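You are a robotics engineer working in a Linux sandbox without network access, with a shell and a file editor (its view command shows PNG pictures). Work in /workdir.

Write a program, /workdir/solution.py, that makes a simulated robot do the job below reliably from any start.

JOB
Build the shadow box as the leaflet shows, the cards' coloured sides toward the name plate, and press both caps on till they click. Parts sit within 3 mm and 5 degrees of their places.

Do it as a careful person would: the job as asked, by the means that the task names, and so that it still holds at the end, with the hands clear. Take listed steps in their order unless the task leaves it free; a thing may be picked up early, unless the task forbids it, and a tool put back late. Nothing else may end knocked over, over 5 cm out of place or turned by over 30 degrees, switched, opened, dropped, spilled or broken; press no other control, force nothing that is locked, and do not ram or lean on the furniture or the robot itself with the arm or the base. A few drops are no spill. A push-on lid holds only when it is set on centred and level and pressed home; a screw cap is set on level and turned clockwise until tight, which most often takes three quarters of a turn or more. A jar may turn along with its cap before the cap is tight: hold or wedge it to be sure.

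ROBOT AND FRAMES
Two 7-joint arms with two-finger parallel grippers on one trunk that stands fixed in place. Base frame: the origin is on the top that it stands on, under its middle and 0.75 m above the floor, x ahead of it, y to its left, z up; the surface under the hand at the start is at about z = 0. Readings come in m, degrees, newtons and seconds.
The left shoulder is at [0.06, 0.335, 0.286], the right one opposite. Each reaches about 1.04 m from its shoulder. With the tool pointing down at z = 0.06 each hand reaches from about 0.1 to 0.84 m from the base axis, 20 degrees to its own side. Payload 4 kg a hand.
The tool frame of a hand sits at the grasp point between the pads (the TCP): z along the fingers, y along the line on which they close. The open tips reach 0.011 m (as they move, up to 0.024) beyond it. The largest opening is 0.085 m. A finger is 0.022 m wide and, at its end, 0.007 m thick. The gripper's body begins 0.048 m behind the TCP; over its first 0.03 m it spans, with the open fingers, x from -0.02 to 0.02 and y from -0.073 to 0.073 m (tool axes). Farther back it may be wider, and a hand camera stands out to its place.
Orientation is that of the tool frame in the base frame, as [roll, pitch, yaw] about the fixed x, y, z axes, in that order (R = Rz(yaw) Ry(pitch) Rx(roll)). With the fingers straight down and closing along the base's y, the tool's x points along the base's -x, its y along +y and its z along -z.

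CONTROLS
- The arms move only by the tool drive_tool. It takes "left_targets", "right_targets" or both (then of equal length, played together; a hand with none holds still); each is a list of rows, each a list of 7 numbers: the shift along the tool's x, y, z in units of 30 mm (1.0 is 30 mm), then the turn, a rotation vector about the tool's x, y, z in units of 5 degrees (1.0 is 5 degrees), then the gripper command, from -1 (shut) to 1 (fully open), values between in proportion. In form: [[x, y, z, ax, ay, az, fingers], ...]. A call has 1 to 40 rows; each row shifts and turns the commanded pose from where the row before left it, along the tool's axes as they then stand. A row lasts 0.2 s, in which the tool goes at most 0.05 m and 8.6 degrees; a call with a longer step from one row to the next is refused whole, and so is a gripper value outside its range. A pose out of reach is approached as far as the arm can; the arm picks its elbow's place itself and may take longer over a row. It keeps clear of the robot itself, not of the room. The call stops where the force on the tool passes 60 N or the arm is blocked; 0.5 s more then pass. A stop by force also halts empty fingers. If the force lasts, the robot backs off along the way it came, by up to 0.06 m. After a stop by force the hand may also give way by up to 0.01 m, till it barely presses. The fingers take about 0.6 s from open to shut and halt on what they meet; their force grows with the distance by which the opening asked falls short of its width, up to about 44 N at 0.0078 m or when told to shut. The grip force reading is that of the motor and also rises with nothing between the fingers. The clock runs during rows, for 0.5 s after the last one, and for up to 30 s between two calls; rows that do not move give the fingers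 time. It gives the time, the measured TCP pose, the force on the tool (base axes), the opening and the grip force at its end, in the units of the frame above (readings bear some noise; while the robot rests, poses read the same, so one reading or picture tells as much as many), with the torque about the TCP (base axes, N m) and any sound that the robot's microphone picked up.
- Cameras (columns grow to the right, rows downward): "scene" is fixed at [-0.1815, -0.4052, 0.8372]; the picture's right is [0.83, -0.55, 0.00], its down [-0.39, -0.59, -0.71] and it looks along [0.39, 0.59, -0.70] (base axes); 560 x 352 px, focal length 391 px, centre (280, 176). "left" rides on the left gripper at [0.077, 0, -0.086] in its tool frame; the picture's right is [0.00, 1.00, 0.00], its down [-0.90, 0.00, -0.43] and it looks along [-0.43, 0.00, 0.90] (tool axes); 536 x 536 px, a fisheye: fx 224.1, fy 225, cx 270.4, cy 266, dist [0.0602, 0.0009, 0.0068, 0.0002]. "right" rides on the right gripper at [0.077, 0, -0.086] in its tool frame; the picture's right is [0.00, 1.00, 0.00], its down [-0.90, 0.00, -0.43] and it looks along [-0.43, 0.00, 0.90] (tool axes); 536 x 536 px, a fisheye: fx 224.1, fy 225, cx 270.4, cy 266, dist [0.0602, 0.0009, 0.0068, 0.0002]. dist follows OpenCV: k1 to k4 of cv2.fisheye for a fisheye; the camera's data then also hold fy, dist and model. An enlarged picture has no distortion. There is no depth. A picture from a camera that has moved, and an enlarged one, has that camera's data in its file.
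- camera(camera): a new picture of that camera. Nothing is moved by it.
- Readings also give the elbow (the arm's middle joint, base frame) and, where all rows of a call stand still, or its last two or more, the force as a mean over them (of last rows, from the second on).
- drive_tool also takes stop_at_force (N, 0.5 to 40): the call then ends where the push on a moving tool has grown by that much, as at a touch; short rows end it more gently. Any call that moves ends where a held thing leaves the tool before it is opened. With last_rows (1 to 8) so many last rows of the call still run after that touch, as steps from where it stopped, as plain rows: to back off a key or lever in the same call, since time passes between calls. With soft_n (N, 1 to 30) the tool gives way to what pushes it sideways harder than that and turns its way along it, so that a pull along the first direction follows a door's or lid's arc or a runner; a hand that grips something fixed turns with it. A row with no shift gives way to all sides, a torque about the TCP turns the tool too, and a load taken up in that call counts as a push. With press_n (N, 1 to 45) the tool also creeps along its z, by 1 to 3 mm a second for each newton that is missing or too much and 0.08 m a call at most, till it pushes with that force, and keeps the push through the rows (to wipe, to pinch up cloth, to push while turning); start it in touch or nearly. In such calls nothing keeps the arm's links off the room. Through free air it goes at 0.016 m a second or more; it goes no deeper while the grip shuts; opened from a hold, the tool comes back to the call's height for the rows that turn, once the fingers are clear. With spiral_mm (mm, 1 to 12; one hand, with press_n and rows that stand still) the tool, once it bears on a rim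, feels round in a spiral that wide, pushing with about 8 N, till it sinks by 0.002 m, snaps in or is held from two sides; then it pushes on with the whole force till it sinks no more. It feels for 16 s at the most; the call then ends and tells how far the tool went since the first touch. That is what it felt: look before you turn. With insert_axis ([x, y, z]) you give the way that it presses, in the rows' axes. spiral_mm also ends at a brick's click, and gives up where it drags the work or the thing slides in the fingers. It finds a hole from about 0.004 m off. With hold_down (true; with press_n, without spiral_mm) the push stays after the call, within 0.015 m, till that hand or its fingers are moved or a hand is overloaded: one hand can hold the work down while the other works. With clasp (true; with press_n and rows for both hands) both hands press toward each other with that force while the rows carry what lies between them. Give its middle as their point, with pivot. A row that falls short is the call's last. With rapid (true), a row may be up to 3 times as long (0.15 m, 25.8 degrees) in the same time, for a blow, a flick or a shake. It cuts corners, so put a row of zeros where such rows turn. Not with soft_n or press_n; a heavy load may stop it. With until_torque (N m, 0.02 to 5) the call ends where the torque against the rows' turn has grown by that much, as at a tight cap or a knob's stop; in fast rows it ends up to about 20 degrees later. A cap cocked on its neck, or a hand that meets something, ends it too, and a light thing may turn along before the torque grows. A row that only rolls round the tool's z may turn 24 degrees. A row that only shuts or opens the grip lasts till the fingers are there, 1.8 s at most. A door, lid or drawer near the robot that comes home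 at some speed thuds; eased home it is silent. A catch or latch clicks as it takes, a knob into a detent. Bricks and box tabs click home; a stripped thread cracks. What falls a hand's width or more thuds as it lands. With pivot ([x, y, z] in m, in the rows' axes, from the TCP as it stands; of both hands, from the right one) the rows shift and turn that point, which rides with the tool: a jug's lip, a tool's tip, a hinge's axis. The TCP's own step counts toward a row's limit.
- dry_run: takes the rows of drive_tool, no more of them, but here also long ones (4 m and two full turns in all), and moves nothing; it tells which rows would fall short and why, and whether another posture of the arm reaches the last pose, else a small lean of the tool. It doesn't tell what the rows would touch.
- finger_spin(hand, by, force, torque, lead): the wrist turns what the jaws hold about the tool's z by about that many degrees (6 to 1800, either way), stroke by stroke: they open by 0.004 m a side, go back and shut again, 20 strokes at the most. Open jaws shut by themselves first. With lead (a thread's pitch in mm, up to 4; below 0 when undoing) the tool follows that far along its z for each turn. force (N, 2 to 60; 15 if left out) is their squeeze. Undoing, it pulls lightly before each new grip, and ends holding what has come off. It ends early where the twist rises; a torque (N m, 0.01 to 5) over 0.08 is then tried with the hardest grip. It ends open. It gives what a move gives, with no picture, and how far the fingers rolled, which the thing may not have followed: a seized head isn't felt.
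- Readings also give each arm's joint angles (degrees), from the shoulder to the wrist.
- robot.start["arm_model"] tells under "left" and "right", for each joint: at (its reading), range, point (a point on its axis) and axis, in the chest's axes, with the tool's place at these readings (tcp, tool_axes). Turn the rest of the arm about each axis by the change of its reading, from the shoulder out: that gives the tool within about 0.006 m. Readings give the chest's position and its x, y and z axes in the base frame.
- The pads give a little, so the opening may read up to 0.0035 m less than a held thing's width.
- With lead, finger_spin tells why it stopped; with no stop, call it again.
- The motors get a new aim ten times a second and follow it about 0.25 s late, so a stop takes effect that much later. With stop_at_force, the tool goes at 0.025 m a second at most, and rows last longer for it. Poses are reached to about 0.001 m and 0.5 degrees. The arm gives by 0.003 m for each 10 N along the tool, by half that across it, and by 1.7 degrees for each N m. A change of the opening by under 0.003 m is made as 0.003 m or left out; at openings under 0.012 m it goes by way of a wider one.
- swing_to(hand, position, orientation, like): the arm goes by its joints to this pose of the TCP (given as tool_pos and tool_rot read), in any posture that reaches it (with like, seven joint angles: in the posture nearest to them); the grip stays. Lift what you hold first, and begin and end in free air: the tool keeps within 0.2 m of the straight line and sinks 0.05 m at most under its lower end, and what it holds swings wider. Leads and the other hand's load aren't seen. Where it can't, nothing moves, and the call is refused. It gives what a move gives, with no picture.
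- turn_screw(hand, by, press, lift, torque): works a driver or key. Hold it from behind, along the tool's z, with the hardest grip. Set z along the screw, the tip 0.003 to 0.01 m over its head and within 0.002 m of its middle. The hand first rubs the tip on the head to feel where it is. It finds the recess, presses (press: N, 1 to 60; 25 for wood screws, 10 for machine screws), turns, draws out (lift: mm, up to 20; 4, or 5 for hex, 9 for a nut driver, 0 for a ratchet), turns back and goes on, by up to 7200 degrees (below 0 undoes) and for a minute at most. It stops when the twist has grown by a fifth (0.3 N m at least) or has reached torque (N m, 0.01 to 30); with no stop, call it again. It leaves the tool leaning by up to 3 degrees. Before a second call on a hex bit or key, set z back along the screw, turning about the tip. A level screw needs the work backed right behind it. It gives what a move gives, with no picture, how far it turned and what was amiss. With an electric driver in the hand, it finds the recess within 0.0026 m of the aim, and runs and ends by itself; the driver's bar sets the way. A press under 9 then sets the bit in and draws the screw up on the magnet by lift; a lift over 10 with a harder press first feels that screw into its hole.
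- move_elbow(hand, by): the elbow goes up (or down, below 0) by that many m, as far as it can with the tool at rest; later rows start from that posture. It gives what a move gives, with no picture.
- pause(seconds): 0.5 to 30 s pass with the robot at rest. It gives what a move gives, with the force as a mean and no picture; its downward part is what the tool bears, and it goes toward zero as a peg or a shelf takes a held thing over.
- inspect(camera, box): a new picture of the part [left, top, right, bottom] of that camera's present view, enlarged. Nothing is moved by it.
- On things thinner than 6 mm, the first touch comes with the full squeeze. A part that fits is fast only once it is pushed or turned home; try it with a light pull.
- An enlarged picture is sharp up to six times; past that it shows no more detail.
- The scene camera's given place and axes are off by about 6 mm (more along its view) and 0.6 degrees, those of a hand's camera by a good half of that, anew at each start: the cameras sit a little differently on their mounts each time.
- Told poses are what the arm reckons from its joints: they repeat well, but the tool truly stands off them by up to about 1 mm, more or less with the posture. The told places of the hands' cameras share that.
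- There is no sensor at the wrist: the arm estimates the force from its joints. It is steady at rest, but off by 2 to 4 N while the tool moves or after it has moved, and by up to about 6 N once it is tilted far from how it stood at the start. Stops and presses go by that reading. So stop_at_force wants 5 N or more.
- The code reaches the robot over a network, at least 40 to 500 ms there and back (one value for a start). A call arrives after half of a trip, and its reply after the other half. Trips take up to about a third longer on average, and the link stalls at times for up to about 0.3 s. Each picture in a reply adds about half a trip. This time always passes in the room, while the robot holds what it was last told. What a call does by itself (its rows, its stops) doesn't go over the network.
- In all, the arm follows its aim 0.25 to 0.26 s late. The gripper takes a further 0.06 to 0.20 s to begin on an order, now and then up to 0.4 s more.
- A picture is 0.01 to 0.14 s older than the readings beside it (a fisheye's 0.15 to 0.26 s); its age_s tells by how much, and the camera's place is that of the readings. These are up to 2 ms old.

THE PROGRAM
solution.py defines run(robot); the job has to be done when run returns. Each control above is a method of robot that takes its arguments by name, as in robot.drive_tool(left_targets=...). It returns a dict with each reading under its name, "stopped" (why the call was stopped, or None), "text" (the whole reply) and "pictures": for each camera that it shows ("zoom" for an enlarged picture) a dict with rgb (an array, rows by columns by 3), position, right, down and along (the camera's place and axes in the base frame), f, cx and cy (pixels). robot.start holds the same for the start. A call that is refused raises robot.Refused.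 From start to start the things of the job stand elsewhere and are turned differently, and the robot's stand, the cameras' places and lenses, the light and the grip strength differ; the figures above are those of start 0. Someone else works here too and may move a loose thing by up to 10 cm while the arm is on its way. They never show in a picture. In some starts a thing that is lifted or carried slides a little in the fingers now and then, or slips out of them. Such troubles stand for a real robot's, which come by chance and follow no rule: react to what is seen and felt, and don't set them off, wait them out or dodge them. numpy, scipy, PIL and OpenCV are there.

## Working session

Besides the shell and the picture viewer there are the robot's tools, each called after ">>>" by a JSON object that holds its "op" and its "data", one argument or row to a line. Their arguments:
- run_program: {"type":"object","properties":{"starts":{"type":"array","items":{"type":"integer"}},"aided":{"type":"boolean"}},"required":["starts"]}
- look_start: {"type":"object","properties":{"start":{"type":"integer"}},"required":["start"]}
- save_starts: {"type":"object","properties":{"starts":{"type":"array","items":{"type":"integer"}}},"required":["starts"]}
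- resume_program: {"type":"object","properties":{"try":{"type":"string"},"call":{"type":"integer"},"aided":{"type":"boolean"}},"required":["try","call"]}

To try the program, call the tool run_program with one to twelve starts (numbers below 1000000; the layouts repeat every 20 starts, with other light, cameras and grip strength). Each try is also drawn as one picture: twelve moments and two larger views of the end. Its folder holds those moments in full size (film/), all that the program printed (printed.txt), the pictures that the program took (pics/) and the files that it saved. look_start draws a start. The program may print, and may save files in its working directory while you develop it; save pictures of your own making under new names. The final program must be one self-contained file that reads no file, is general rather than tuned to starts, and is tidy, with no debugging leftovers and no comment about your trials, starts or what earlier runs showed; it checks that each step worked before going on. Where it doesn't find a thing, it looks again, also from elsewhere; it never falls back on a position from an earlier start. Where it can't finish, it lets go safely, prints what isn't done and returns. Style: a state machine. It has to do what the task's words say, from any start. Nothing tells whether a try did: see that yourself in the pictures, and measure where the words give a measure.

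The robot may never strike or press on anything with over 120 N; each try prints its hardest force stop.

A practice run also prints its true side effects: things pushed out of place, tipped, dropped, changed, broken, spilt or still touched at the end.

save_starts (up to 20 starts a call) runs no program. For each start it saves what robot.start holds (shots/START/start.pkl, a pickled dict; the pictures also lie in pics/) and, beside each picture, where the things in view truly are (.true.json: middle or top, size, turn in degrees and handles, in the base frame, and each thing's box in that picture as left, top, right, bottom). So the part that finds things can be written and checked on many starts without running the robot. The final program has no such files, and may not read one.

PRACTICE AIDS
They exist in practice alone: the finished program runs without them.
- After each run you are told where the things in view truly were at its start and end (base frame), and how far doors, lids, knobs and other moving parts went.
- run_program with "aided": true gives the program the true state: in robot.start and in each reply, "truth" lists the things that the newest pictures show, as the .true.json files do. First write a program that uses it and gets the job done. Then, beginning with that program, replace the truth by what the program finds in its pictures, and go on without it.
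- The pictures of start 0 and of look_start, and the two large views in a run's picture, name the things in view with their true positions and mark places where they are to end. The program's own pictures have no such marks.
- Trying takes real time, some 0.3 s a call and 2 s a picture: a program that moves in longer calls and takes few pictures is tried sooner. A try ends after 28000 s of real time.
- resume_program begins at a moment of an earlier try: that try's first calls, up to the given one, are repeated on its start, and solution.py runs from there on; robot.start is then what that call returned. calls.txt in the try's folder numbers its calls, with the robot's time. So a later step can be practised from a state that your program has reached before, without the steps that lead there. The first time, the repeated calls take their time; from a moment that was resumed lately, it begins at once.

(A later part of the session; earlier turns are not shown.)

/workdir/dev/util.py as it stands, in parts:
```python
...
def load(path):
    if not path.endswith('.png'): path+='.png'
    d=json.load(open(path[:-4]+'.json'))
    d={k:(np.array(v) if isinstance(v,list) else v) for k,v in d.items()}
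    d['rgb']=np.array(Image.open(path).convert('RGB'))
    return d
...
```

>>> {"op": "run_program", "data": {
  "starts": [172,173,174,175,176,177,178,179,180,181,182,191]
}}

```text
start 172: the program ran to its end; ended at 728 s after 468 calls; force stops 0; side effects: none; picture: runs/031_start172/film.png
truly, at the start (base frame, m): shadow box frame middle [0.199, 0.053, 0.071], turned -90.0 degrees; blue sky card middle [0.385, 0.311, 0.063], turned -91.0 degrees; pink ridge card middle [0.241, 0.315, 0.063], turned -91.0 degrees; orange ridge card middle [0.313, 0.313, 0.063], turned -91.0 degrees; red ridge card middle [0.169, 0.317, 0.063], turned -91.0 degrees; purple ridge card middle [0.349, 0.312, 0.063], turned -91.0 degrees; teal ridge card middle [0.205, 0.316, 0.063], turned -91.0 degrees; gold window card middle [0.277, 0.314, 0.063], turned -91.0 degrees; frosted roof middle [0.302, -0.163, 0.028], turned 93.0 degrees; gold pin cap middle [0.246, -0.309, 0.018], turned -76.0 degrees; gold pin cap middle [0.175, -0.332, 0.01], turned -17.0 degrees; shadow box leaflet middle [0.536, 0.019, 0.133], turned -92.0 degrees; card stand middle [0.277, 0.314, 0.015], turned -91.0 degrees; roof board middle [0.253, -0.204, 0.008], turned -86.0 degrees; teal t-shirt middle [0.275, 0.581, 0.032], its own corners (two of the hem, then the upper outer ends) [[0.354, 0.585, 0.001], [0.282, 0.577, 0.001], [0.226, 0.679, 0.001], [0.33, 0.504, 0.001]], the middle of its top edge [0.191, 0.604, 0.005], 20% lying open
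truly, at the end (base frame, m): shadow box frame middle [0.199, 0.053, 0.071], turned -89.0 degrees; blue sky card middle [0.268, 0.054, 0.071], turned -89.0 degrees; pink ridge card middle [0.248, 0.054, 0.071], turned -89.0 degrees; orange ridge card middle [0.229, 0.053, 0.071], turned -89.0 degrees; red ridge card middle [0.211, 0.052, 0.071], turned -89.0 degrees; purple ridge card middle [0.192, 0.053, 0.071], turned -89.0 degrees; teal ridge card middle [0.172, 0.053, 0.071], turned -89.0 degrees; gold window card middle [0.153, 0.052, 0.071], turned -89.0 degrees; frosted roof middle [0.211, 0.053, 0.139], turned 91.0 degrees; gold pin cap middle [0.21, 0.143, 0.143], turned -79.0 degrees; gold pin cap middle [0.211, -0.036, 0.143], turned 40.0 degrees; card stand middle [0.278, 0.314, 0.015], turned -92.0 degrees; shadow box leaflet middle [0.536, 0.019, 0.133], turned -92.0 degrees
purple card: it catches on the mouth of its slot
first cap: it lies a little off
The shadow box is built, and both caps have clicked.

start 173: the program ran to its end; ended at 681 s after 415 calls; force stops 0; side effects: none; picture: runs/031_start173/film.png
truly, at the start (base frame, m): shadow box frame middle [0.315, 0.001, 0.071], turned 11.0 degrees; blue sky card middle [0.432, 0.254, 0.063], turned -97.0 degrees; pink ridge card middle [0.289, 0.272, 0.063], turned -97.0 degrees; orange ridge card middle [0.361, 0.263, 0.063], turned -97.0 degrees; red ridge card middle [0.218, 0.281, 0.063], turned -97.0 degrees; purple ridge card middle [0.396, 0.258, 0.063], turned -97.0 degrees; teal ridge card middle [0.254, 0.277, 0.063], turned -97.0 degrees; gold window card middle [0.325, 0.267, 0.063], turned -97.0 degrees; frosted roof middle [0.328, -0.271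, 0.028], turned -109.0 degrees; gold pin cap middle [0.253, -0.179, 0.018], turned 164.0 degrees; gold pin cap middle [0.228, -0.21, 0.018], turned -124.0 degrees; card stand middle [0.325, 0.267, 0.015], turned -97.0 degrees; shadow box leaflet middle [0.581, 0.03, 0.133], turned -90.0 degrees; teal t-shirt middle [0.325, 0.531, 0.032], its own corners (two of the hem, then the upper outer ends) [[0.404, 0.535, 0.001], [0.332, 0.527, 0.001], [0.276, 0.629, 0.001], [0.38, 0.454, 0.001]], the middle of its top edge [0.241, 0.554, 0.005], 20% lying open; roof board middle [0.304, -0.263, 0.008], turned -109.0 degrees
truly, at the end (base frame, m): shadow box frame middle [0.315, 0.003, 0.071], turned 11.0 degrees; blue sky card middle [0.303, 0.069, 0.071], turned 11.0 degrees; pink ridge card middle [0.307, 0.051, 0.071], turned 11.0 degrees; orange ridge card middle [0.309, 0.032, 0.071], turned 11.0 degrees; red ridge card middle [0.314, 0.013, 0.071], turned 11.0 degrees; purple ridge card middle [0.317, -0.005, 0.071], turned 11.0 degrees; teal ridge card middle [0.321, -0.024, 0.071], turned 11.0 degrees; gold window card middle [0.325, -0.042, 0.071], turned 11.0 degrees; frosted roof middle [0.313, 0.014, 0.139], turned -169.0 degrees; gold pin cap middle [0.401, 0.031, 0.143], turned 165.0 degrees; gold pin cap middle [0.226, -0.004, 0.143], turned -123.0 degrees; shadow box leaflet middle [0.581, 0.03, 0.133], turned -90.0 degrees; card stand middle [0.324, 0.268, 0.015], turned -97.0 degrees
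The shadow box is built, and both caps have clicked.

start 174: the program ran to its end; ended at 699 s after 432 calls; force stops 0; side effects: none; picture: runs/031_start174/film.png
truly, at the start (base frame, m): shadow box frame middle [0.276, 0.068, 0.071], turned 77.0 degrees; blue sky card middle [0.486, 0.285, 0.063], turned -90.0 degrees; pink ridge card middle [0.342, 0.285, 0.063], turned -90.0 degrees; orange ridge card middle [0.414, 0.285, 0.063], turned -90.0 degrees; red ridge card middle [0.27, 0.285, 0.063], turned -90.0 degrees; purple ridge card middle [0.45, 0.285, 0.063], turned -90.0 degrees; teal ridge card middle [0.306, 0.285, 0.063], turned -90.0 degrees; gold window card middle [0.378, 0.285, 0.063], turned -90.0 degrees; frosted roof middle [0.418, -0.174, 0.028], turned 74.0 degrees; gold pin cap middle [0.293, -0.161, 0.018], turned -175.0 degrees; gold pin cap middle [0.316, -0.332, 0.01], turned -166.0 degrees; card stand middle [0.378, 0.285, 0.015], turned -90.0 degrees; teal t-shirt middle [0.375, 0.581, 0.032], its own corners (two of the hem, then the upper outer ends) [[0.454, 0.585, 0.001], [0.382, 0.577, 0.001], [0.326, 0.679, 0.001], [0.43, 0.504, 0.001]], the middle of its top edge [0.291, 0.604, 0.005], 20% lying open; shadow box leaflet middle [0.651, 0.114, 0.133], turned -90.0 degrees; roof board middle [0.368, -0.215, 0.008], turned -90.0 degrees
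truly, at the end (base frame, m): shadow box frame middle [0.274, 0.069, 0.071], turned 79.0 degrees; blue sky card middle [0.208, 0.083, 0.071], turned 78.0 degrees; pink ridge card middle [0.225, 0.079, 0.071], turned 79.0 degrees; orange ridge card middle [0.245, 0.075, 0.071], turned 79.0 degrees; red ridge card middle [0.263, 0.072, 0.071], turned 78.0 degrees; purple ridge card middle [0.281, 0.067, 0.071], turned 78.0 degrees; teal ridge card middle [0.3, 0.064, 0.071], turned 78.0 degrees; gold window card middle [0.319, 0.06, 0.071], turned 79.0 degrees; frosted roof middle [0.262, 0.072, 0.139], turned 79.0 degrees; gold pin cap middle [0.245, -0.017, 0.143], turned 169.0 degrees; gold pin cap middle [0.281, 0.159, 0.143], turned -179.0 degrees; teal t-shirt middle [0.375, 0.581, 0.032], its own corners (two of the hem, then the upper outer ends) [[0.454, 0.585, 0.001], [0.382, 0.577, 0.001], [0.326, 0.679, 0.001], [0.43, 0.504, 0.001]], the middle of its top edge [0.291, 0.604, 0.005], 20% lying open; card stand middle [0.378, 0.285, 0.015], turned -90.0 degrees; shadow box leaflet middle [0.651, 0.114, 0.133], turned -90.0 degrees
second cap: it lies a little off
The shadow box is built, and both caps have clicked.

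start 175: the program ran to its end; ended at 808 s after 441 calls; force stops 0; side effects: none; picture: runs/031_start175/film.png
truly, at the start (base frame, m): shadow box frame middle [0.265, -0.083, 0.071], turned -98.0 degrees; blue sky card middle [0.48, 0.155, 0.063], turned -103.0 degrees; pink ridge card middle [0.34, 0.188, 0.063], turned -103.0 degrees; orange ridge card middle [0.41, 0.171, 0.063], turned -103.0 degrees; red ridge card middle [0.27, 0.204, 0.063], turned -103.0 degrees; purple ridge card middle [0.445, 0.163, 0.063], turned -103.0 degrees; teal ridge card middle [0.305, 0.196, 0.063], turned -103.0 degrees; gold window card middle [0.375, 0.18, 0.063], turned -103.0 degrees; frosted roof middle [0.403, -0.328, 0.028], turned -89.0 degrees; gold pin cap middle [0.29, -0.3, 0.018], turned -89.0 degrees; gold pin cap middle [0.3, -0.424, 0.018], turned 174.0 degrees; shadow box leaflet middle [0.639, -0.062, 0.133], turned -89.0 degrees; card stand middle [0.375, 0.18, 0.015], turned -103.0 degrees; roof board middle [0.378, -0.328, 0.008], turned -89.0 degrees
truly, at the end (base frame, m): shadow box frame middle [0.265, -0.083, 0.071], turned -98.0 degrees; blue sky card middle [0.333, -0.091, 0.071], turned -98.0 degrees; pink ridge card middle [0.313, -0.09, 0.071], turned -98.0 degrees; orange ridge card middle [0.294, -0.087, 0.071], turned -98.0 degrees; red ridge card middle [0.276, -0.084, 0.071], turned -98.0 degrees; purple ridge card middle [0.257, -0.081, 0.071], turned -98.0 degrees; teal ridge card middle [0.239, -0.079, 0.071], turned -98.0 degrees; gold window card middle [0.22, -0.076, 0.071], turned -98.0 degrees; frosted roof middle [0.276, -0.084, 0.139], turned -98.0 degrees; gold pin cap middle [0.264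, -0.173, 0.143], turned -101.0 degrees; gold pin cap middle [0.288, 0.005, 0.143], turned 163.0 degrees; roof board middle [0.378, -0.328, 0.008], turned -89.0 degrees; teal t-shirt middle [0.375, 0.481, 0.032], its own corners (two of the hem, then the upper outer ends) [[0.454, 0.485, 0.001], [0.382, 0.477, 0.001], [0.326, 0.579, 0.001], [0.43, 0.404, 0.001]], the middle of its top edge [0.291, 0.504, 0.005], 20% lying open
second cap: it isn't where it was
The shadow box is built, and both caps have clicked.

start 176: the program ran to its end; ended at 705 s after 463 calls; force stops 0; side effects: none; picture: runs/031_start176/film.png
truly, at the start (base frame, m): shadow box frame middle [0.2, -0.005, 0.071], turned -111.0 degrees; blue sky card middle [0.379, 0.23, 0.063], turned -93.0 degrees; pink ridge card middle [0.235, 0.238, 0.063], turned -93.0 degrees; orange ridge card middle [0.307, 0.234, 0.063], turned -93.0 degrees; red ridge card middle [0.164, 0.242, 0.063], turned -93.0 degrees; purple ridge card middle [0.343, 0.232, 0.063], turned -93.0 degrees; teal ridge card middle [0.2, 0.24, 0.063], turned -93.0 degrees; gold window card middle [0.271, 0.236, 0.063], turned -93.0 degrees; frosted roof middle [0.288, -0.271, 0.028], turned -90.0 degrees; gold pin cap middle [0.184, -0.227, 0.018], turned -80.0 degrees; gold pin cap middle [0.189, -0.185, 0.018], turned -7.0 degrees; shadow box leaflet middle [0.534, 0.036, 0.133], turned -86.0 degrees; card stand middle [0.271, 0.236, 0.015], turned -93.0 degrees; roof board middle [0.263, -0.271, 0.008], turned -90.0 degrees; teal t-shirt middle [0.275, 0.531, 0.032], its own corners (two of the hem, then the upper outer ends) [[0.354, 0.535, 0.001], [0.282, 0.527, 0.001], [0.226, 0.629,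 0.001], [0.33, 0.454, 0.001]], the middle of its top edge [0.191, 0.554, 0.005], 20% lying open
truly, at the end (base frame, m): shadow box frame middle [0.2, -0.005, 0.071], turned -111.0 degrees; blue sky card middle [0.264, -0.029, 0.071], turned -111.0 degrees; pink ridge card middle [0.246, -0.023, 0.071], turned -111.0 degrees; orange ridge card middle [0.228, -0.016, 0.071], turned -111.0 degrees; red ridge card middle [0.211, -0.009, 0.071], turned -111.0 degrees; purple ridge card middle [0.193, -0.002, 0.071], turned -111.0 degrees; teal ridge card middle [0.175, 0.004, 0.071], turned -111.0 degrees; gold window card middle [0.157, 0.011, 0.071], turned -111.0 degrees; frosted roof middle [0.21, -0.009, 0.139], turned -111.0 degrees; gold pin cap middle [0.243, 0.074, 0.143], turned -98.0 degrees; gold pin cap middle [0.179, -0.093, 0.143], turned -29.0 degrees; roof board middle [0.263, -0.271, 0.008], turned -90.0 degrees
orange card: the left hand was stopped: stopped in row 3 (left hand): the held thing left the tool; the commanded pose is now the measured one
The shadow box is built, and both caps have clicked.

start 177: the program ran to its end; ended at 701 s after 418 calls; force stops 0; side effects: none; picture: runs/031_start177/film.png
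truly, at the start (base frame, m): shadow box frame middle [0.346, -0.061, 0.071], turned 82.0 degrees; blue sky card middle [0.485, 0.172, 0.063], turned -88.0 degrees; pink ridge card middle [0.341, 0.168, 0.063], turned -88.0 degrees; orange ridge card middle [0.413, 0.17, 0.063], turned -88.0 degrees; red ridge card middle [0.269, 0.166, 0.063], turned -88.0 degrees; purple ridge card middle [0.449, 0.171, 0.063], turned -88.0 degrees; teal ridge card middle [0.305, 0.167, 0.063], turned -88.0 degrees; gold window card middle [0.377, 0.169, 0.063], turned -88.0 degrees; frosted roof middle [0.43, -0.327, 0.028], turned 76.0 degrees; gold pin cap middle [0.301, -0.293, 0.018], turned -132.0 degrees; gold pin cap middle [0.302, -0.407, 0.018], turned -86.0 degrees; roof board middle [0.379, -0.319, 0.008], turned -85.0 degrees; shadow box leaflet middle [0.648, -0.069, 0.133], turned -90.0 degrees; card stand middle [0.377, 0.169, 0.015], turned -88.0 degrees
truly, at the end (base frame, m): shadow box frame middle [0.346, -0.061, 0.071], turned 83.0 degrees; blue sky card middle [0.279, -0.052, 0.071], turned 83.0 degrees; pink ridge card middle [0.297, -0.054, 0.071], turned 83.0 degrees; orange ridge card middle [0.316, -0.056, 0.071], turned 83.0 degrees; red ridge card middle [0.335, -0.059, 0.071], turned 83.0 degrees; purple ridge card middle [0.354, -0.061, 0.071], turned 83.0 degrees; teal ridge card middle [0.373, -0.064, 0.071], turned 83.0 degrees; gold window card middle [0.391, -0.066, 0.071], turned 83.0 degrees; frosted roof middle [0.335, -0.059, 0.139], turned 83.0 degrees; gold pin cap middle [0.346, 0.03, 0.143], turned -144.0 degrees; gold pin cap middle [0.323, -0.148, 0.143], turned -98.0 degrees; card stand middle [0.377, 0.169, 0.015], turned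 -88.0 degrees; shadow box leaflet middle [0.648, -0.069, 0.133], turned -90.0 degrees
The shadow box is built, and both caps have clicked.

start 178: the program ran to its end; ended at 840 s after 441 calls; force stops 0; side effects: none; picture: runs/031_start178/film.png
truly, at the start (base frame, m): shadow box frame middle [0.178, 0.145, 0.071], turned -108.0 degrees; blue sky card middle [0.385, 0.434, 0.063], turned -82.0 degrees; pink ridge card middle [0.243, 0.415, 0.063], turned -82.0 degrees; orange ridge card middle [0.314, 0.424, 0.063], turned -82.0 degrees; red ridge card middle [0.171, 0.405, 0.063], turned -82.0 degrees; purple ridge card middle [0.35, 0.429, 0.063], turned -82.0 degrees; teal ridge card middle [0.207, 0.41, 0.063], turned -82.0 degrees; gold window card middle [0.278, 0.419, 0.063], turned -82.0 degrees; frosted roof middle [0.296, -0.13, 0.028], turned -88.0 degrees; gold pin cap middle [0.18, -0.091, 0.018], turned -51.0 degrees; gold pin cap middle [0.189, -0.138, 0.018], turned 172.0 degrees; shadow box leaflet middle [0.537, 0.135, 0.133], turned -92.0 degrees; roof board middle [0.271, -0.131, 0.008], turned -88.0 degrees; teal t-shirt middle [0.275, 0.681, 0.032], its own corners (two of the hem, then the upper outer ends) [[0.354, 0.685, 0.001], [0.282, 0.677, 0.001], [0.226, 0.779, 0.001], [0.33, 0.604, 0.001]], the middle of its top edge [0.191, 0.704, 0.005], 20% lying open; card stand middle [0.278, 0.419, 0.015], turned -82.0 degrees
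truly, at the end (base frame, m): shadow box frame middle [0.178, 0.145, 0.071], turned -107.0 degrees; blue sky card middle [0.243, 0.125, 0.071], turned -107.0 degrees; pink ridge card middle [0.224, 0.13, 0.071], turned -107.0 degrees; orange ridge card middle [0.206, 0.135, 0.071], turned -107.0 degrees; red ridge card middle [0.188, 0.141, 0.071], turned -107.0 degrees; purple ridge card middle [0.17, 0.147, 0.071], turned -107.0 degrees; teal ridge card middle [0.152, 0.152, 0.071], turned -108.0 degrees; gold window card middle [0.134, 0.158, 0.071], turned -107.0 degrees; frosted roof middle [0.189, 0.141, 0.139], turned -107.0 degrees; gold pin cap middle [0.162, 0.056, 0.143], turned -72.0 degrees; gold pin cap middle [0.215, 0.227, 0.143], turned 151.0 degrees; card stand middle [0.278, 0.419, 0.015], turned -82.0 degrees; shadow box leaflet middle [0.537, 0.135, 0.133], turned -92.0 degrees
The shadow box is built, and both caps have clicked.

start 179: the program ran to its end; ended at 717 s after 419 calls; force stops 0; side effects: none; picture: runs/031_start179/film.png
truly, at the start (base frame, m): shadow box frame middle [0.208, 0.141, 0.071], turned 158.0 degrees; blue sky card middle [0.377, 0.452, 0.063], turned -75.0 degrees; pink ridge card middle [0.238, 0.415, 0.063], turned -75.0 degrees; orange ridge card middle [0.308, 0.434, 0.063], turned -75.0 degrees; red ridge card middle [0.169, 0.396, 0.063], turned -75.0 degrees; purple ridge card middle [0.343, 0.443, 0.063], turned -75.0 degrees; teal ridge card middle [0.203, 0.406, 0.063], turned -75.0 degrees; gold window card middle [0.273, 0.424, 0.063], turned -75.0 degrees; frosted roof middle [0.298, -0.225, 0.025], turned 70.0 degrees; gold pin cap middle [0.325, -0.052, 0.018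], turned -43.0 degrees; gold pin cap middle [0.262, -0.083, 0.018], turned -24.0 degrees; shadow box leaflet middle [0.544, 0.183, 0.133], turned -90.0 degrees; roof board middle [0.274, -0.129, 0.008], turned -99.0 degrees; teal t-shirt middle [0.275, 0.681, 0.032], its own corners (two of the hem, then the upper outer ends) [[0.354, 0.685, 0.001], [0.282, 0.677, 0.001], [0.226, 0.779, 0.001], [0.33, 0.604, 0.001]], the middle of its top edge [0.191, 0.704, 0.005], 20% lying open; card stand middle [0.273, 0.424, 0.015], turned -75.0 degrees
truly, at the end (base frame, m): shadow box frame middle [0.208, 0.14, 0.071], turned 158.0 degrees; blue sky card middle [0.182, 0.077, 0.071], turned 158.0 degrees; pink ridge card middle [0.19, 0.094, 0.071], turned 158.0 degrees; orange ridge card middle [0.197, 0.112, 0.071], turned 158.0 degrees; red ridge card middle [0.205, 0.129, 0.071], turned 158.0 degrees; purple ridge card middle [0.211, 0.147, 0.071], turned 158.0 degrees; teal ridge card middle [0.219, 0.164, 0.071], turned 158.0 degrees; gold window card middle [0.225, 0.182, 0.071], turned 158.0 degrees; frosted roof middle [0.205, 0.13, 0.139], turned -22.0 degrees; gold pin cap middle [0.287, 0.095, 0.143], turned -26.0 degrees; gold pin cap middle [0.121, 0.163, 0.143], turned 53.0 degrees; teal t-shirt middle [0.275, 0.681, 0.032], its own corners (two of the hem, then the upper outer ends) [[0.354, 0.685, 0.001], [0.282, 0.677, 0.001], [0.226, 0.779, 0.001], [0.33, 0.604, 0.001]], the middle of its top edge [0.191, 0.704, 0.005], 20% lying open; card stand middle [0.272, 0.424, 0.015], turned -75.0 degrees
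The shadow box is built, and both caps have clicked.

start 180: the program ran to its end; ended at 635 s after 432 calls; force stops 0; side effects: none; picture: runs/031_start180/film.png
truly, at the start (base frame, m): shadow box frame middle [0.217, 0.127, 0.071], turned 79.0 degrees; blue sky card middle [0.383, 0.44, 0.063], turned -84.0 degrees; pink ridge card middle [0.24, 0.424, 0.063], turned -84.0 degrees; orange ridge card middle [0.311, 0.432, 0.063], turned -84.0 degrees; red ridge card middle [0.168, 0.416, 0.063], turned -84.0 degrees; purple ridge card middle [0.347, 0.436, 0.063], turned -84.0 degrees; teal ridge card middle [0.204, 0.42, 0.063], turned -84.0 degrees; gold window card middle [0.275, 0.428, 0.063], turned -84.0 degrees; frosted roof middle [0.329, -0.142, 0.028], turned -85.0 degrees; gold pin cap middle [0.235, -0.22, 0.018], turned -64.0 degrees; gold pin cap middle [0.22, -0.181, 0.018], turned -85.0 degrees; shadow box leaflet middle [0.542, 0.144, 0.133], turned -89.0 degrees; teal t-shirt middle [0.275, 0.681, 0.032], its own corners (two of the hem, then the upper outer ends) [[0.354, 0.685, 0.001], [0.282, 0.677, 0.001], [0.226, 0.779, 0.001], [0.33, 0.604, 0.001]], the middle of its top edge [0.191, 0.704, 0.005], 20% lying open; card stand middle [0.275, 0.428, 0.015], turned -84.0 degrees; roof board middle [0.304, -0.144, 0.008], turned -85.0 degrees
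truly, at the end (base frame, m): shadow box frame middle [0.217, 0.127, 0.071], turned 79.0 degrees; blue sky card middle [0.15, 0.14, 0.071], turned 79.0 degrees; pink ridge card middle [0.168, 0.136, 0.071], turned 79.0 degrees; orange ridge card middle [0.187, 0.132, 0.071], turned 79.0 degrees; red ridge card middle [0.205, 0.13, 0.071], turned 79.0 degrees; purple ridge card middle [0.224, 0.126, 0.071], turned 79.0 degrees; teal ridge card middle [0.243, 0.121, 0.071], turned 79.0 degrees; gold window card middle [0.262, 0.118, 0.071], turned 79.0 degrees; frosted roof middle [0.206, 0.129, 0.139], turned -101.0 degrees; gold pin cap middle [0.189, 0.041, 0.143], turned -79.0 degrees; gold pin cap middle [0.223, 0.217, 0.143], turned -100.0 degrees; card stand middle [0.275, 0.428, 0.015], turned -84.0 degrees; shadow box leaflet middle [0.542, 0.144, 0.133], turned -89.0 degrees
teal card: it catches on the mouth of its slot
The shadow box is built, and both caps have clicked.

start 181: the program ran to its end; ended at 709 s after 443 calls; force stops 0; side effects: none; picture: runs/031_start181/film.png
truly, at the start (base frame, m): shadow box frame middle [0.216, -0.051, 0.071], turned -68.0 degrees; blue sky card middle [0.438, 0.208, 0.063], turned -86.0 degrees; pink ridge card middle [0.295, 0.198, 0.063], turned -86.0 degrees; orange ridge card middle [0.367, 0.203, 0.063], turned -86.0 degrees; red ridge card middle [0.223, 0.193, 0.063], turned -86.0 degrees; purple ridge card middle [0.402, 0.206, 0.063], turned -86.0 degrees; teal ridge card middle [0.259, 0.196, 0.063], turned -86.0 degrees; gold window card middle [0.331, 0.201, 0.063], turned -86.0 degrees; frosted roof middle [0.364, -0.404, 0.025], turned 91.0 degrees; gold pin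 cap middle [0.36, -0.219, 0.018], turned 12.0 degrees; gold pin cap middle [0.408, -0.236, 0.018], turned 146.0 degrees; shadow box leaflet middle [0.583, -0.115, 0.133], turned -91.0 degrees; roof board middle [0.323, -0.322, 0.008], turned -86.0 degrees; card stand middle [0.331, 0.201, 0.015], turned -86.0 degrees
truly, at the end (base frame, m): shadow box frame middle [0.216, -0.051, 0.071], turned -68.0 degrees; blue sky card middle [0.279, -0.026, 0.071], turned -68.0 degrees; pink ridge card middle [0.262, -0.034, 0.071], turned -68.0 degrees; orange ridge card middle [0.245, -0.041, 0.071], turned -68.0 degrees; red ridge card middle [0.227, -0.048, 0.071], turned -68.0 degrees; purple ridge card middle [0.209, -0.054, 0.071], turned -68.0 degrees; teal ridge card middle [0.191, -0.062, 0.071], turned -68.0 degrees; gold window card middle [0.173, -0.069, 0.071], turned -68.0 degrees; frosted roof middle [0.227, -0.047, 0.139], turned 112.0 degrees; gold pin cap middle [0.259, -0.131, 0.143], turned 31.0 degrees; gold pin cap middle [0.193, 0.036, 0.143], turned 164.0 degrees; teal t-shirt middle [0.325, 0.481, 0.032], its own corners (two of the hem, then the upper outer ends) [[0.404, 0.485, 0.001], [0.332, 0.477, 0.001], [0.276, 0.579, 0.001], [0.38, 0.404, 0.001]], the middle of its top edge [0.241, 0.504, 0.005], 20% lying open; roof board middle [0.323, -0.322, 0.008], turned -86.0 degrees; shadow box leaflet middle [0.583, -0.115, 0.133], turned -91.0 degrees
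purple card: it catches on the mouth of its slot
roof: it catches on a pin
The shadow box is built, and both caps have clicked.

start 182: the program ran to its end; ended at 715 s after 419 calls; force stops 0; side effects: none; picture: runs/031_start182/film.png
truly, at the start (base frame, m): shadow box frame middle [0.217, 0.053, 0.071], turned -104.0 degrees; blue sky card middle [0.381, 0.331, 0.063], turned -80.0 degrees; pink ridge card middle [0.239, 0.306, 0.063], turned -80.0 degrees; orange ridge card middle [0.31, 0.318, 0.063], turned -80.0 degrees; red ridge card middle [0.168, 0.294, 0.063], turned -80.0 degrees; purple ridge card middle [0.346, 0.325, 0.063], turned -80.0 degrees; teal ridge card middle [0.204, 0.3, 0.063], turned -80.0 degrees; gold window card middle [0.275, 0.312, 0.063], turned -80.0 degrees; frosted roof middle [0.311, -0.267, 0.028], turned 69.0 degrees; gold pin cap middle [0.221, -0.117, 0.018], turned -156.0 degrees; gold pin cap middle [0.202, -0.159, 0.018], turned -165.0 degrees; shadow box leaflet middle [0.548, 0.082, 0.133], turned -90.0 degrees; card stand middle [0.275, 0.312, 0.015], turned -80.0 degrees; roof board middle [0.27, -0.223, 0.008], turned -107.0 degrees; teal t-shirt middle [0.275, 0.581, 0.032], its own corners (two of the hem, then the upper outer ends) [[0.354, 0.585, 0.001], [0.282, 0.577, 0.001], [0.226, 0.679, 0.001], [0.33, 0.504, 0.001]], the middle of its top edge [0.191, 0.604, 0.005], 20% lying open
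truly, at the end (base frame, m): shadow box frame middle [0.217, 0.053, 0.071], turned -104.0 degrees; blue sky card middle [0.283, 0.036, 0.071], turned -104.0 degrees; pink ridge card middle [0.264, 0.041, 0.071], turned -104.0 degrees; orange ridge card middle [0.246, 0.045, 0.071], turned -104.0 degrees; red ridge card middle [0.227, 0.05, 0.071], turned -104.0 degrees; purple ridge card middle [0.21, 0.055, 0.071], turned -104.0 degrees; teal ridge card middle [0.191, 0.059, 0.071], turned -104.0 degrees; gold window card middle [0.173, 0.064, 0.071], turned -104.0 degrees; frosted roof middle [0.228, 0.049, 0.139], turned 76.0 degrees; gold pin cap middle [0.249, 0.137, 0.143], turned -153.0 degrees; gold pin cap middle [0.206, -0.037, 0.143], turned -163.0 degrees; roof board middle [0.27, -0.223, 0.008], turned -107.0 degrees; shadow box leaflet middle [0.548, 0.082, 0.133], turned -90.0 degrees
The shadow box is built, and both caps have clicked.

start 191: the program ran to its end; ended at 686 s after 478 calls; force stops 0; side effects: none; picture: runs/031_start191/film.png
truly, at the start (base frame, m): shadow box frame middle [0.242, 0.058, 0.071], turned -162.0 degrees; blue sky card middle [0.385, 0.299, 0.063], turned -98.0 degrees; pink ridge card middle [0.242, 0.318, 0.063], turned -98.0 degrees; orange ridge card middle [0.313, 0.309, 0.063], turned -98.0 degrees; red ridge card middle [0.17, 0.328, 0.063], turned -98.0 degrees; purple ridge card middle [0.349, 0.304, 0.063], turned -98.0 degrees; teal ridge card middle [0.206, 0.323, 0.063], turned -98.0 degrees; gold window card middle [0.277, 0.314, 0.063], turned -98.0 degrees; frosted roof middle [0.305, -0.208, 0.028], turned -86.0 degrees; gold pin cap middle [0.197, -0.137,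 0.018], turned -74.0 degrees; gold pin cap middle [0.212, -0.306, 0.018], turned 166.0 degrees; shadow box leaflet middle [0.542, 0.039, 0.133], turned -88.0 degrees; teal t-shirt middle [0.275, 0.581, 0.032], its own corners (two of the hem, then the upper outer ends) [[0.354, 0.585, 0.001], [0.282, 0.577, 0.001], [0.226, 0.679, 0.001], [0.33, 0.504, 0.001]], the middle of its top edge [0.191, 0.604, 0.005], 20% lying open; card stand middle [0.277, 0.314, 0.015], turned -98.0 degrees; roof board middle [0.28, -0.21, 0.008], turned -86.0 degrees
truly, at the end (base frame, m): shadow box frame middle [0.242, 0.058, 0.071], turned -162.0 degrees; blue sky card middle [0.263, -0.007, 0.071], turned -162.0 degrees; pink ridge card middle [0.258, 0.011, 0.071], turned -162.0 degrees; orange ridge card middle [0.252, 0.029, 0.071], turned -162.0 degrees; red ridge card middle [0.246, 0.047, 0.071], turned -163.0 degrees; purple ridge card middle [0.24, 0.065, 0.071], turned -162.0 degrees; teal ridge card middle [0.234, 0.083, 0.071], turned -162.0 degrees; gold window card middle [0.228, 0.101, 0.071], turned -162.0 degrees; frosted roof middle [0.245, 0.047, 0.139], turned -162.0 degrees; gold pin cap middle [0.16, 0.02, 0.143], turned -91.0 degrees; roof board middle [0.28, -0.21, 0.008], turned -86.0 degrees
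blue card: the left hand was stopped: stopped in row 3 (left hand): the held thing left the tool; the commanded pose is now the measured one
purple card: the left hand was stopped: stopped in row 3 (left hand): the held thing left the tool; the commanded pose is now the measured one
The shadow box is built, and both caps have clicked.
```

```bash
cd /workdir; cp solution.py dev/final_031.py; ls runs/031_start191 runs/031_start191/film; ls runs/031_start191/pics | tail -4; cmp solution.py runs/031_start191/solution.py && echo same
```

```text
runs/031_start191:
calls.txt
film
film.png
pics
printed.txt
solution.py

runs/031_start191/film:
00_0s.png
01_36s.png
02_84s.png
03_107s.png
04_136s.png
05_171s.png
06_236s.png
07_293s.png
08_362s.png
09_449s.png
10_616s.png
11_686s.png
515_zoom.json
515_zoom.png
519_zoom.json
519_zoom.png
same
```

View /workdir/runs/031_start191/film.png

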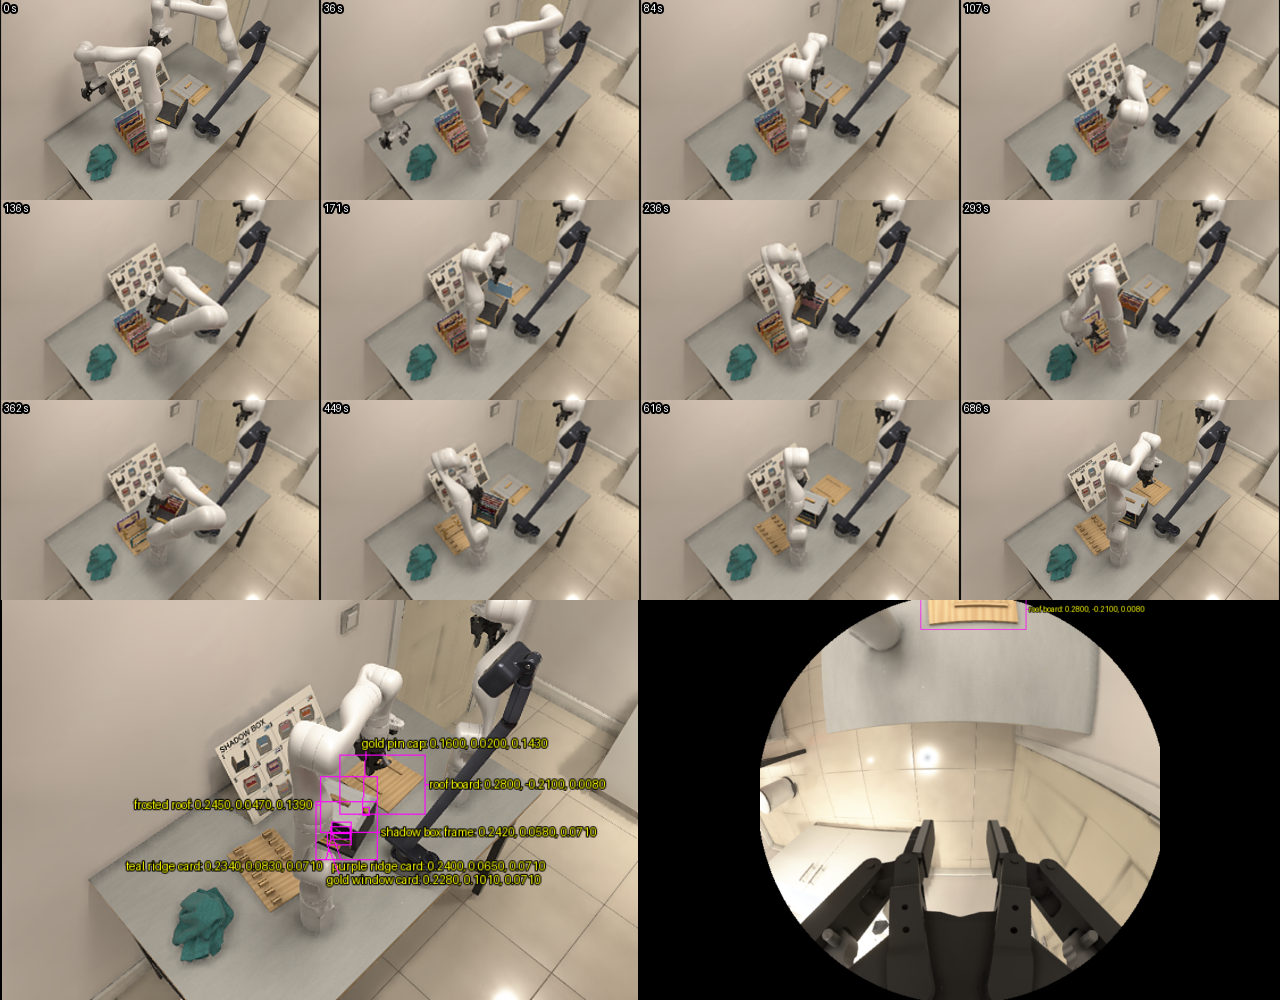

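```bash
cd /workdir && md5sum solution.py dev/final_031.py && wc -l solution.py && ls runs/031_start191/pics | tail -12 && cat runs/031_start191/printed.txt | tail -30
```

```text
70d726b068cfdc98ab5e388301f040c6  solution.py
70d726b068cfdc98ab5e388301f040c6  dev/final_031.py
1939 solution.py
482_zoom.json
482_zoom.png
495_zoom.json
495_zoom.png
505_zoom.json
505_zoom.png
507_zoom.json
507_zoom.png
515_zoom.json
515_zoom.png
519_zoom.json
519_zoom.png
blue card: the left hand was stopped: stopped in row 3 (left hand): the held thing left the tool; the commanded pose is now the measured one
purple card: the left hand was stopped: stopped in row 3 (left hand): the held thing left the tool; the commanded pose is now the measured one
The shadow box is built, and both caps have clicked.
```

View /workdir/runs/031_start191/pics/519_zoom.png

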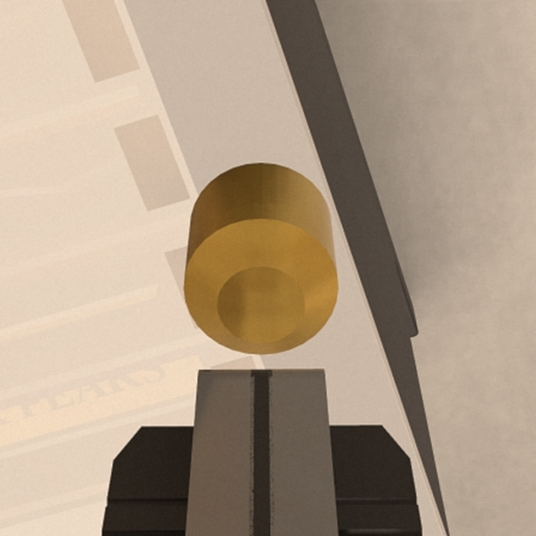

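View /workdir/runs/031_start191/pics/515_zoom.png

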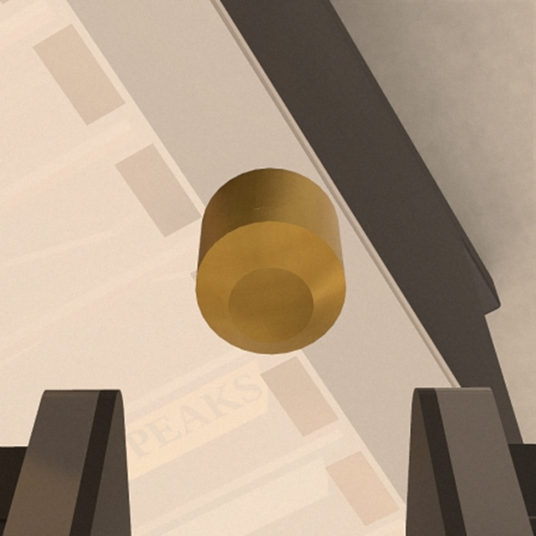

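```bash
cd /workdir && ls runs/031_start191 && tail -42 runs/031_start191/calls.txt | cut -c1-220 && for n in 482 495 519; do python -c "
import json;d=json.load(open('runs/031_start191/pics/${n}_zoom.json'));print($n,{k:d[k] for k in ('position','along') if k in d})"; done
```

```text
calls.txt
film
film.png
pics
printed.txt
solution.py
437 629.1 s drive_tool
438 631.1 s drive_tool
439 633.8 s drive_tool
440 635.1 s drive_tool
441 636.1 s drive_tool
442 638.7 s drive_tool
443 642.3 s swing_to
444 642.5 s dry_run
445 644.7 s drive_tool
446 644.9 s dry_run
447 646.3 s drive_tool
448 647.5 s pause
449 647.7 s inspect
450 649.2 s drive_tool
451 650.2 s drive_tool
452 652.1 s drive_tool
453 654.0 s drive_tool
454 655.2 s drive_tool
455 656.7 s drive_tool
456 658.7 s drive_tool
457 659.9 s pause
458 660.0 s inspect
459 661.5 s pause
460 661.6 s inspect
461 663.1 s drive_tool
462 664.1 s drive_tool
463 666.6 s drive_tool
464 668.2 s drive_tool
465 669.5 s drive_tool
466 670.9 s drive_tool
467 672.1 s pause
468 672.3 s inspect
469 672.8 s dry_run
470 674.0 s drive_tool
471 675.2 s pause
472 675.3 s inspect
473 676.8 s drive_tool
474 678.7 s drive_tool
475 681.4 s drive_tool
476 682.6 s drive_tool
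477 683.7 s drive_tool
478 685.5 s drive_tool
482 {'position': [0.4077, 0.0732, 0.2933], 'along': [-0.4308, 0.0075, -0.9024]}
495 {'position': [0.2018, -0.2141, 0.1601], 'along': [-0.0274, 0.4333, -0.9009]}
519 {'position': [0.1599, -0.0575, 0.2925], 'along': [0.001, 0.4328, -0.9015]}
```

```bash
cd /workdir && grep -nE "open\(|pickle|np\.load|imwrite|truth|start [0-9]|TODO|debug" solution.py | head; python -m py_compile solution.py && echo compiles; for d in runs/031_start*; do echo "== $d"; cat $d/printed.txt | cut -c1-170; done
```

```text
compiles
== runs/031_start172
purple card: it catches on the mouth of its slot
first cap: it lies a little off
The shadow box is built, and both caps have clicked.
== runs/031_start173
The shadow box is built, and both caps have clicked.
== runs/031_start174
second cap: it lies a little off
The shadow box is built, and both caps have clicked.
== runs/031_start175
second cap: it isn't where it was
The shadow box is built, and both caps have clicked.
== runs/031_start176
orange card: the left hand was stopped: stopped in row 3 (left hand): the held thing left the tool; the commanded pose is now the measured one
The shadow box is built, and both caps have clicked.
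== runs/031_start177
The shadow box is built, and both caps have clicked.
== runs/031_start178
The shadow box is built, and both caps have clicked.
== runs/031_start179
The shadow box is built, and both caps have clicked.
== runs/031_start180
teal card: it catches on the mouth of its slot
The shadow box is built, and both caps have clicked.
== runs/031_start181
purple card: it catches on the mouth of its slot
roof: it catches on a pin
The shadow box is built, and both caps have clicked.
== runs/031_start182
The shadow box is built, and both caps have clicked.
== runs/031_start191
blue card: the left hand was stopped: stopped in row 3 (left hand): the held thing left the tool; the commanded pose is now the measured one
purple card: the left hand was stopped: stopped in row 3 (left hand): the held thing left the tool; the commanded pose is now the measured one
The shadow box is built, and both caps have clicked.
```

View /workdir/runs/031_start191/pics/482_zoom.png

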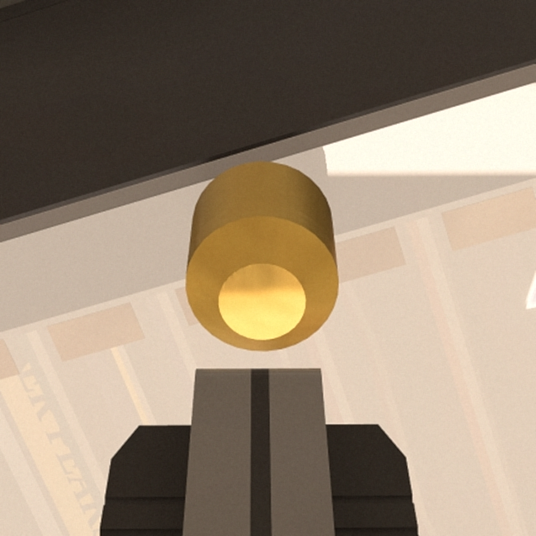

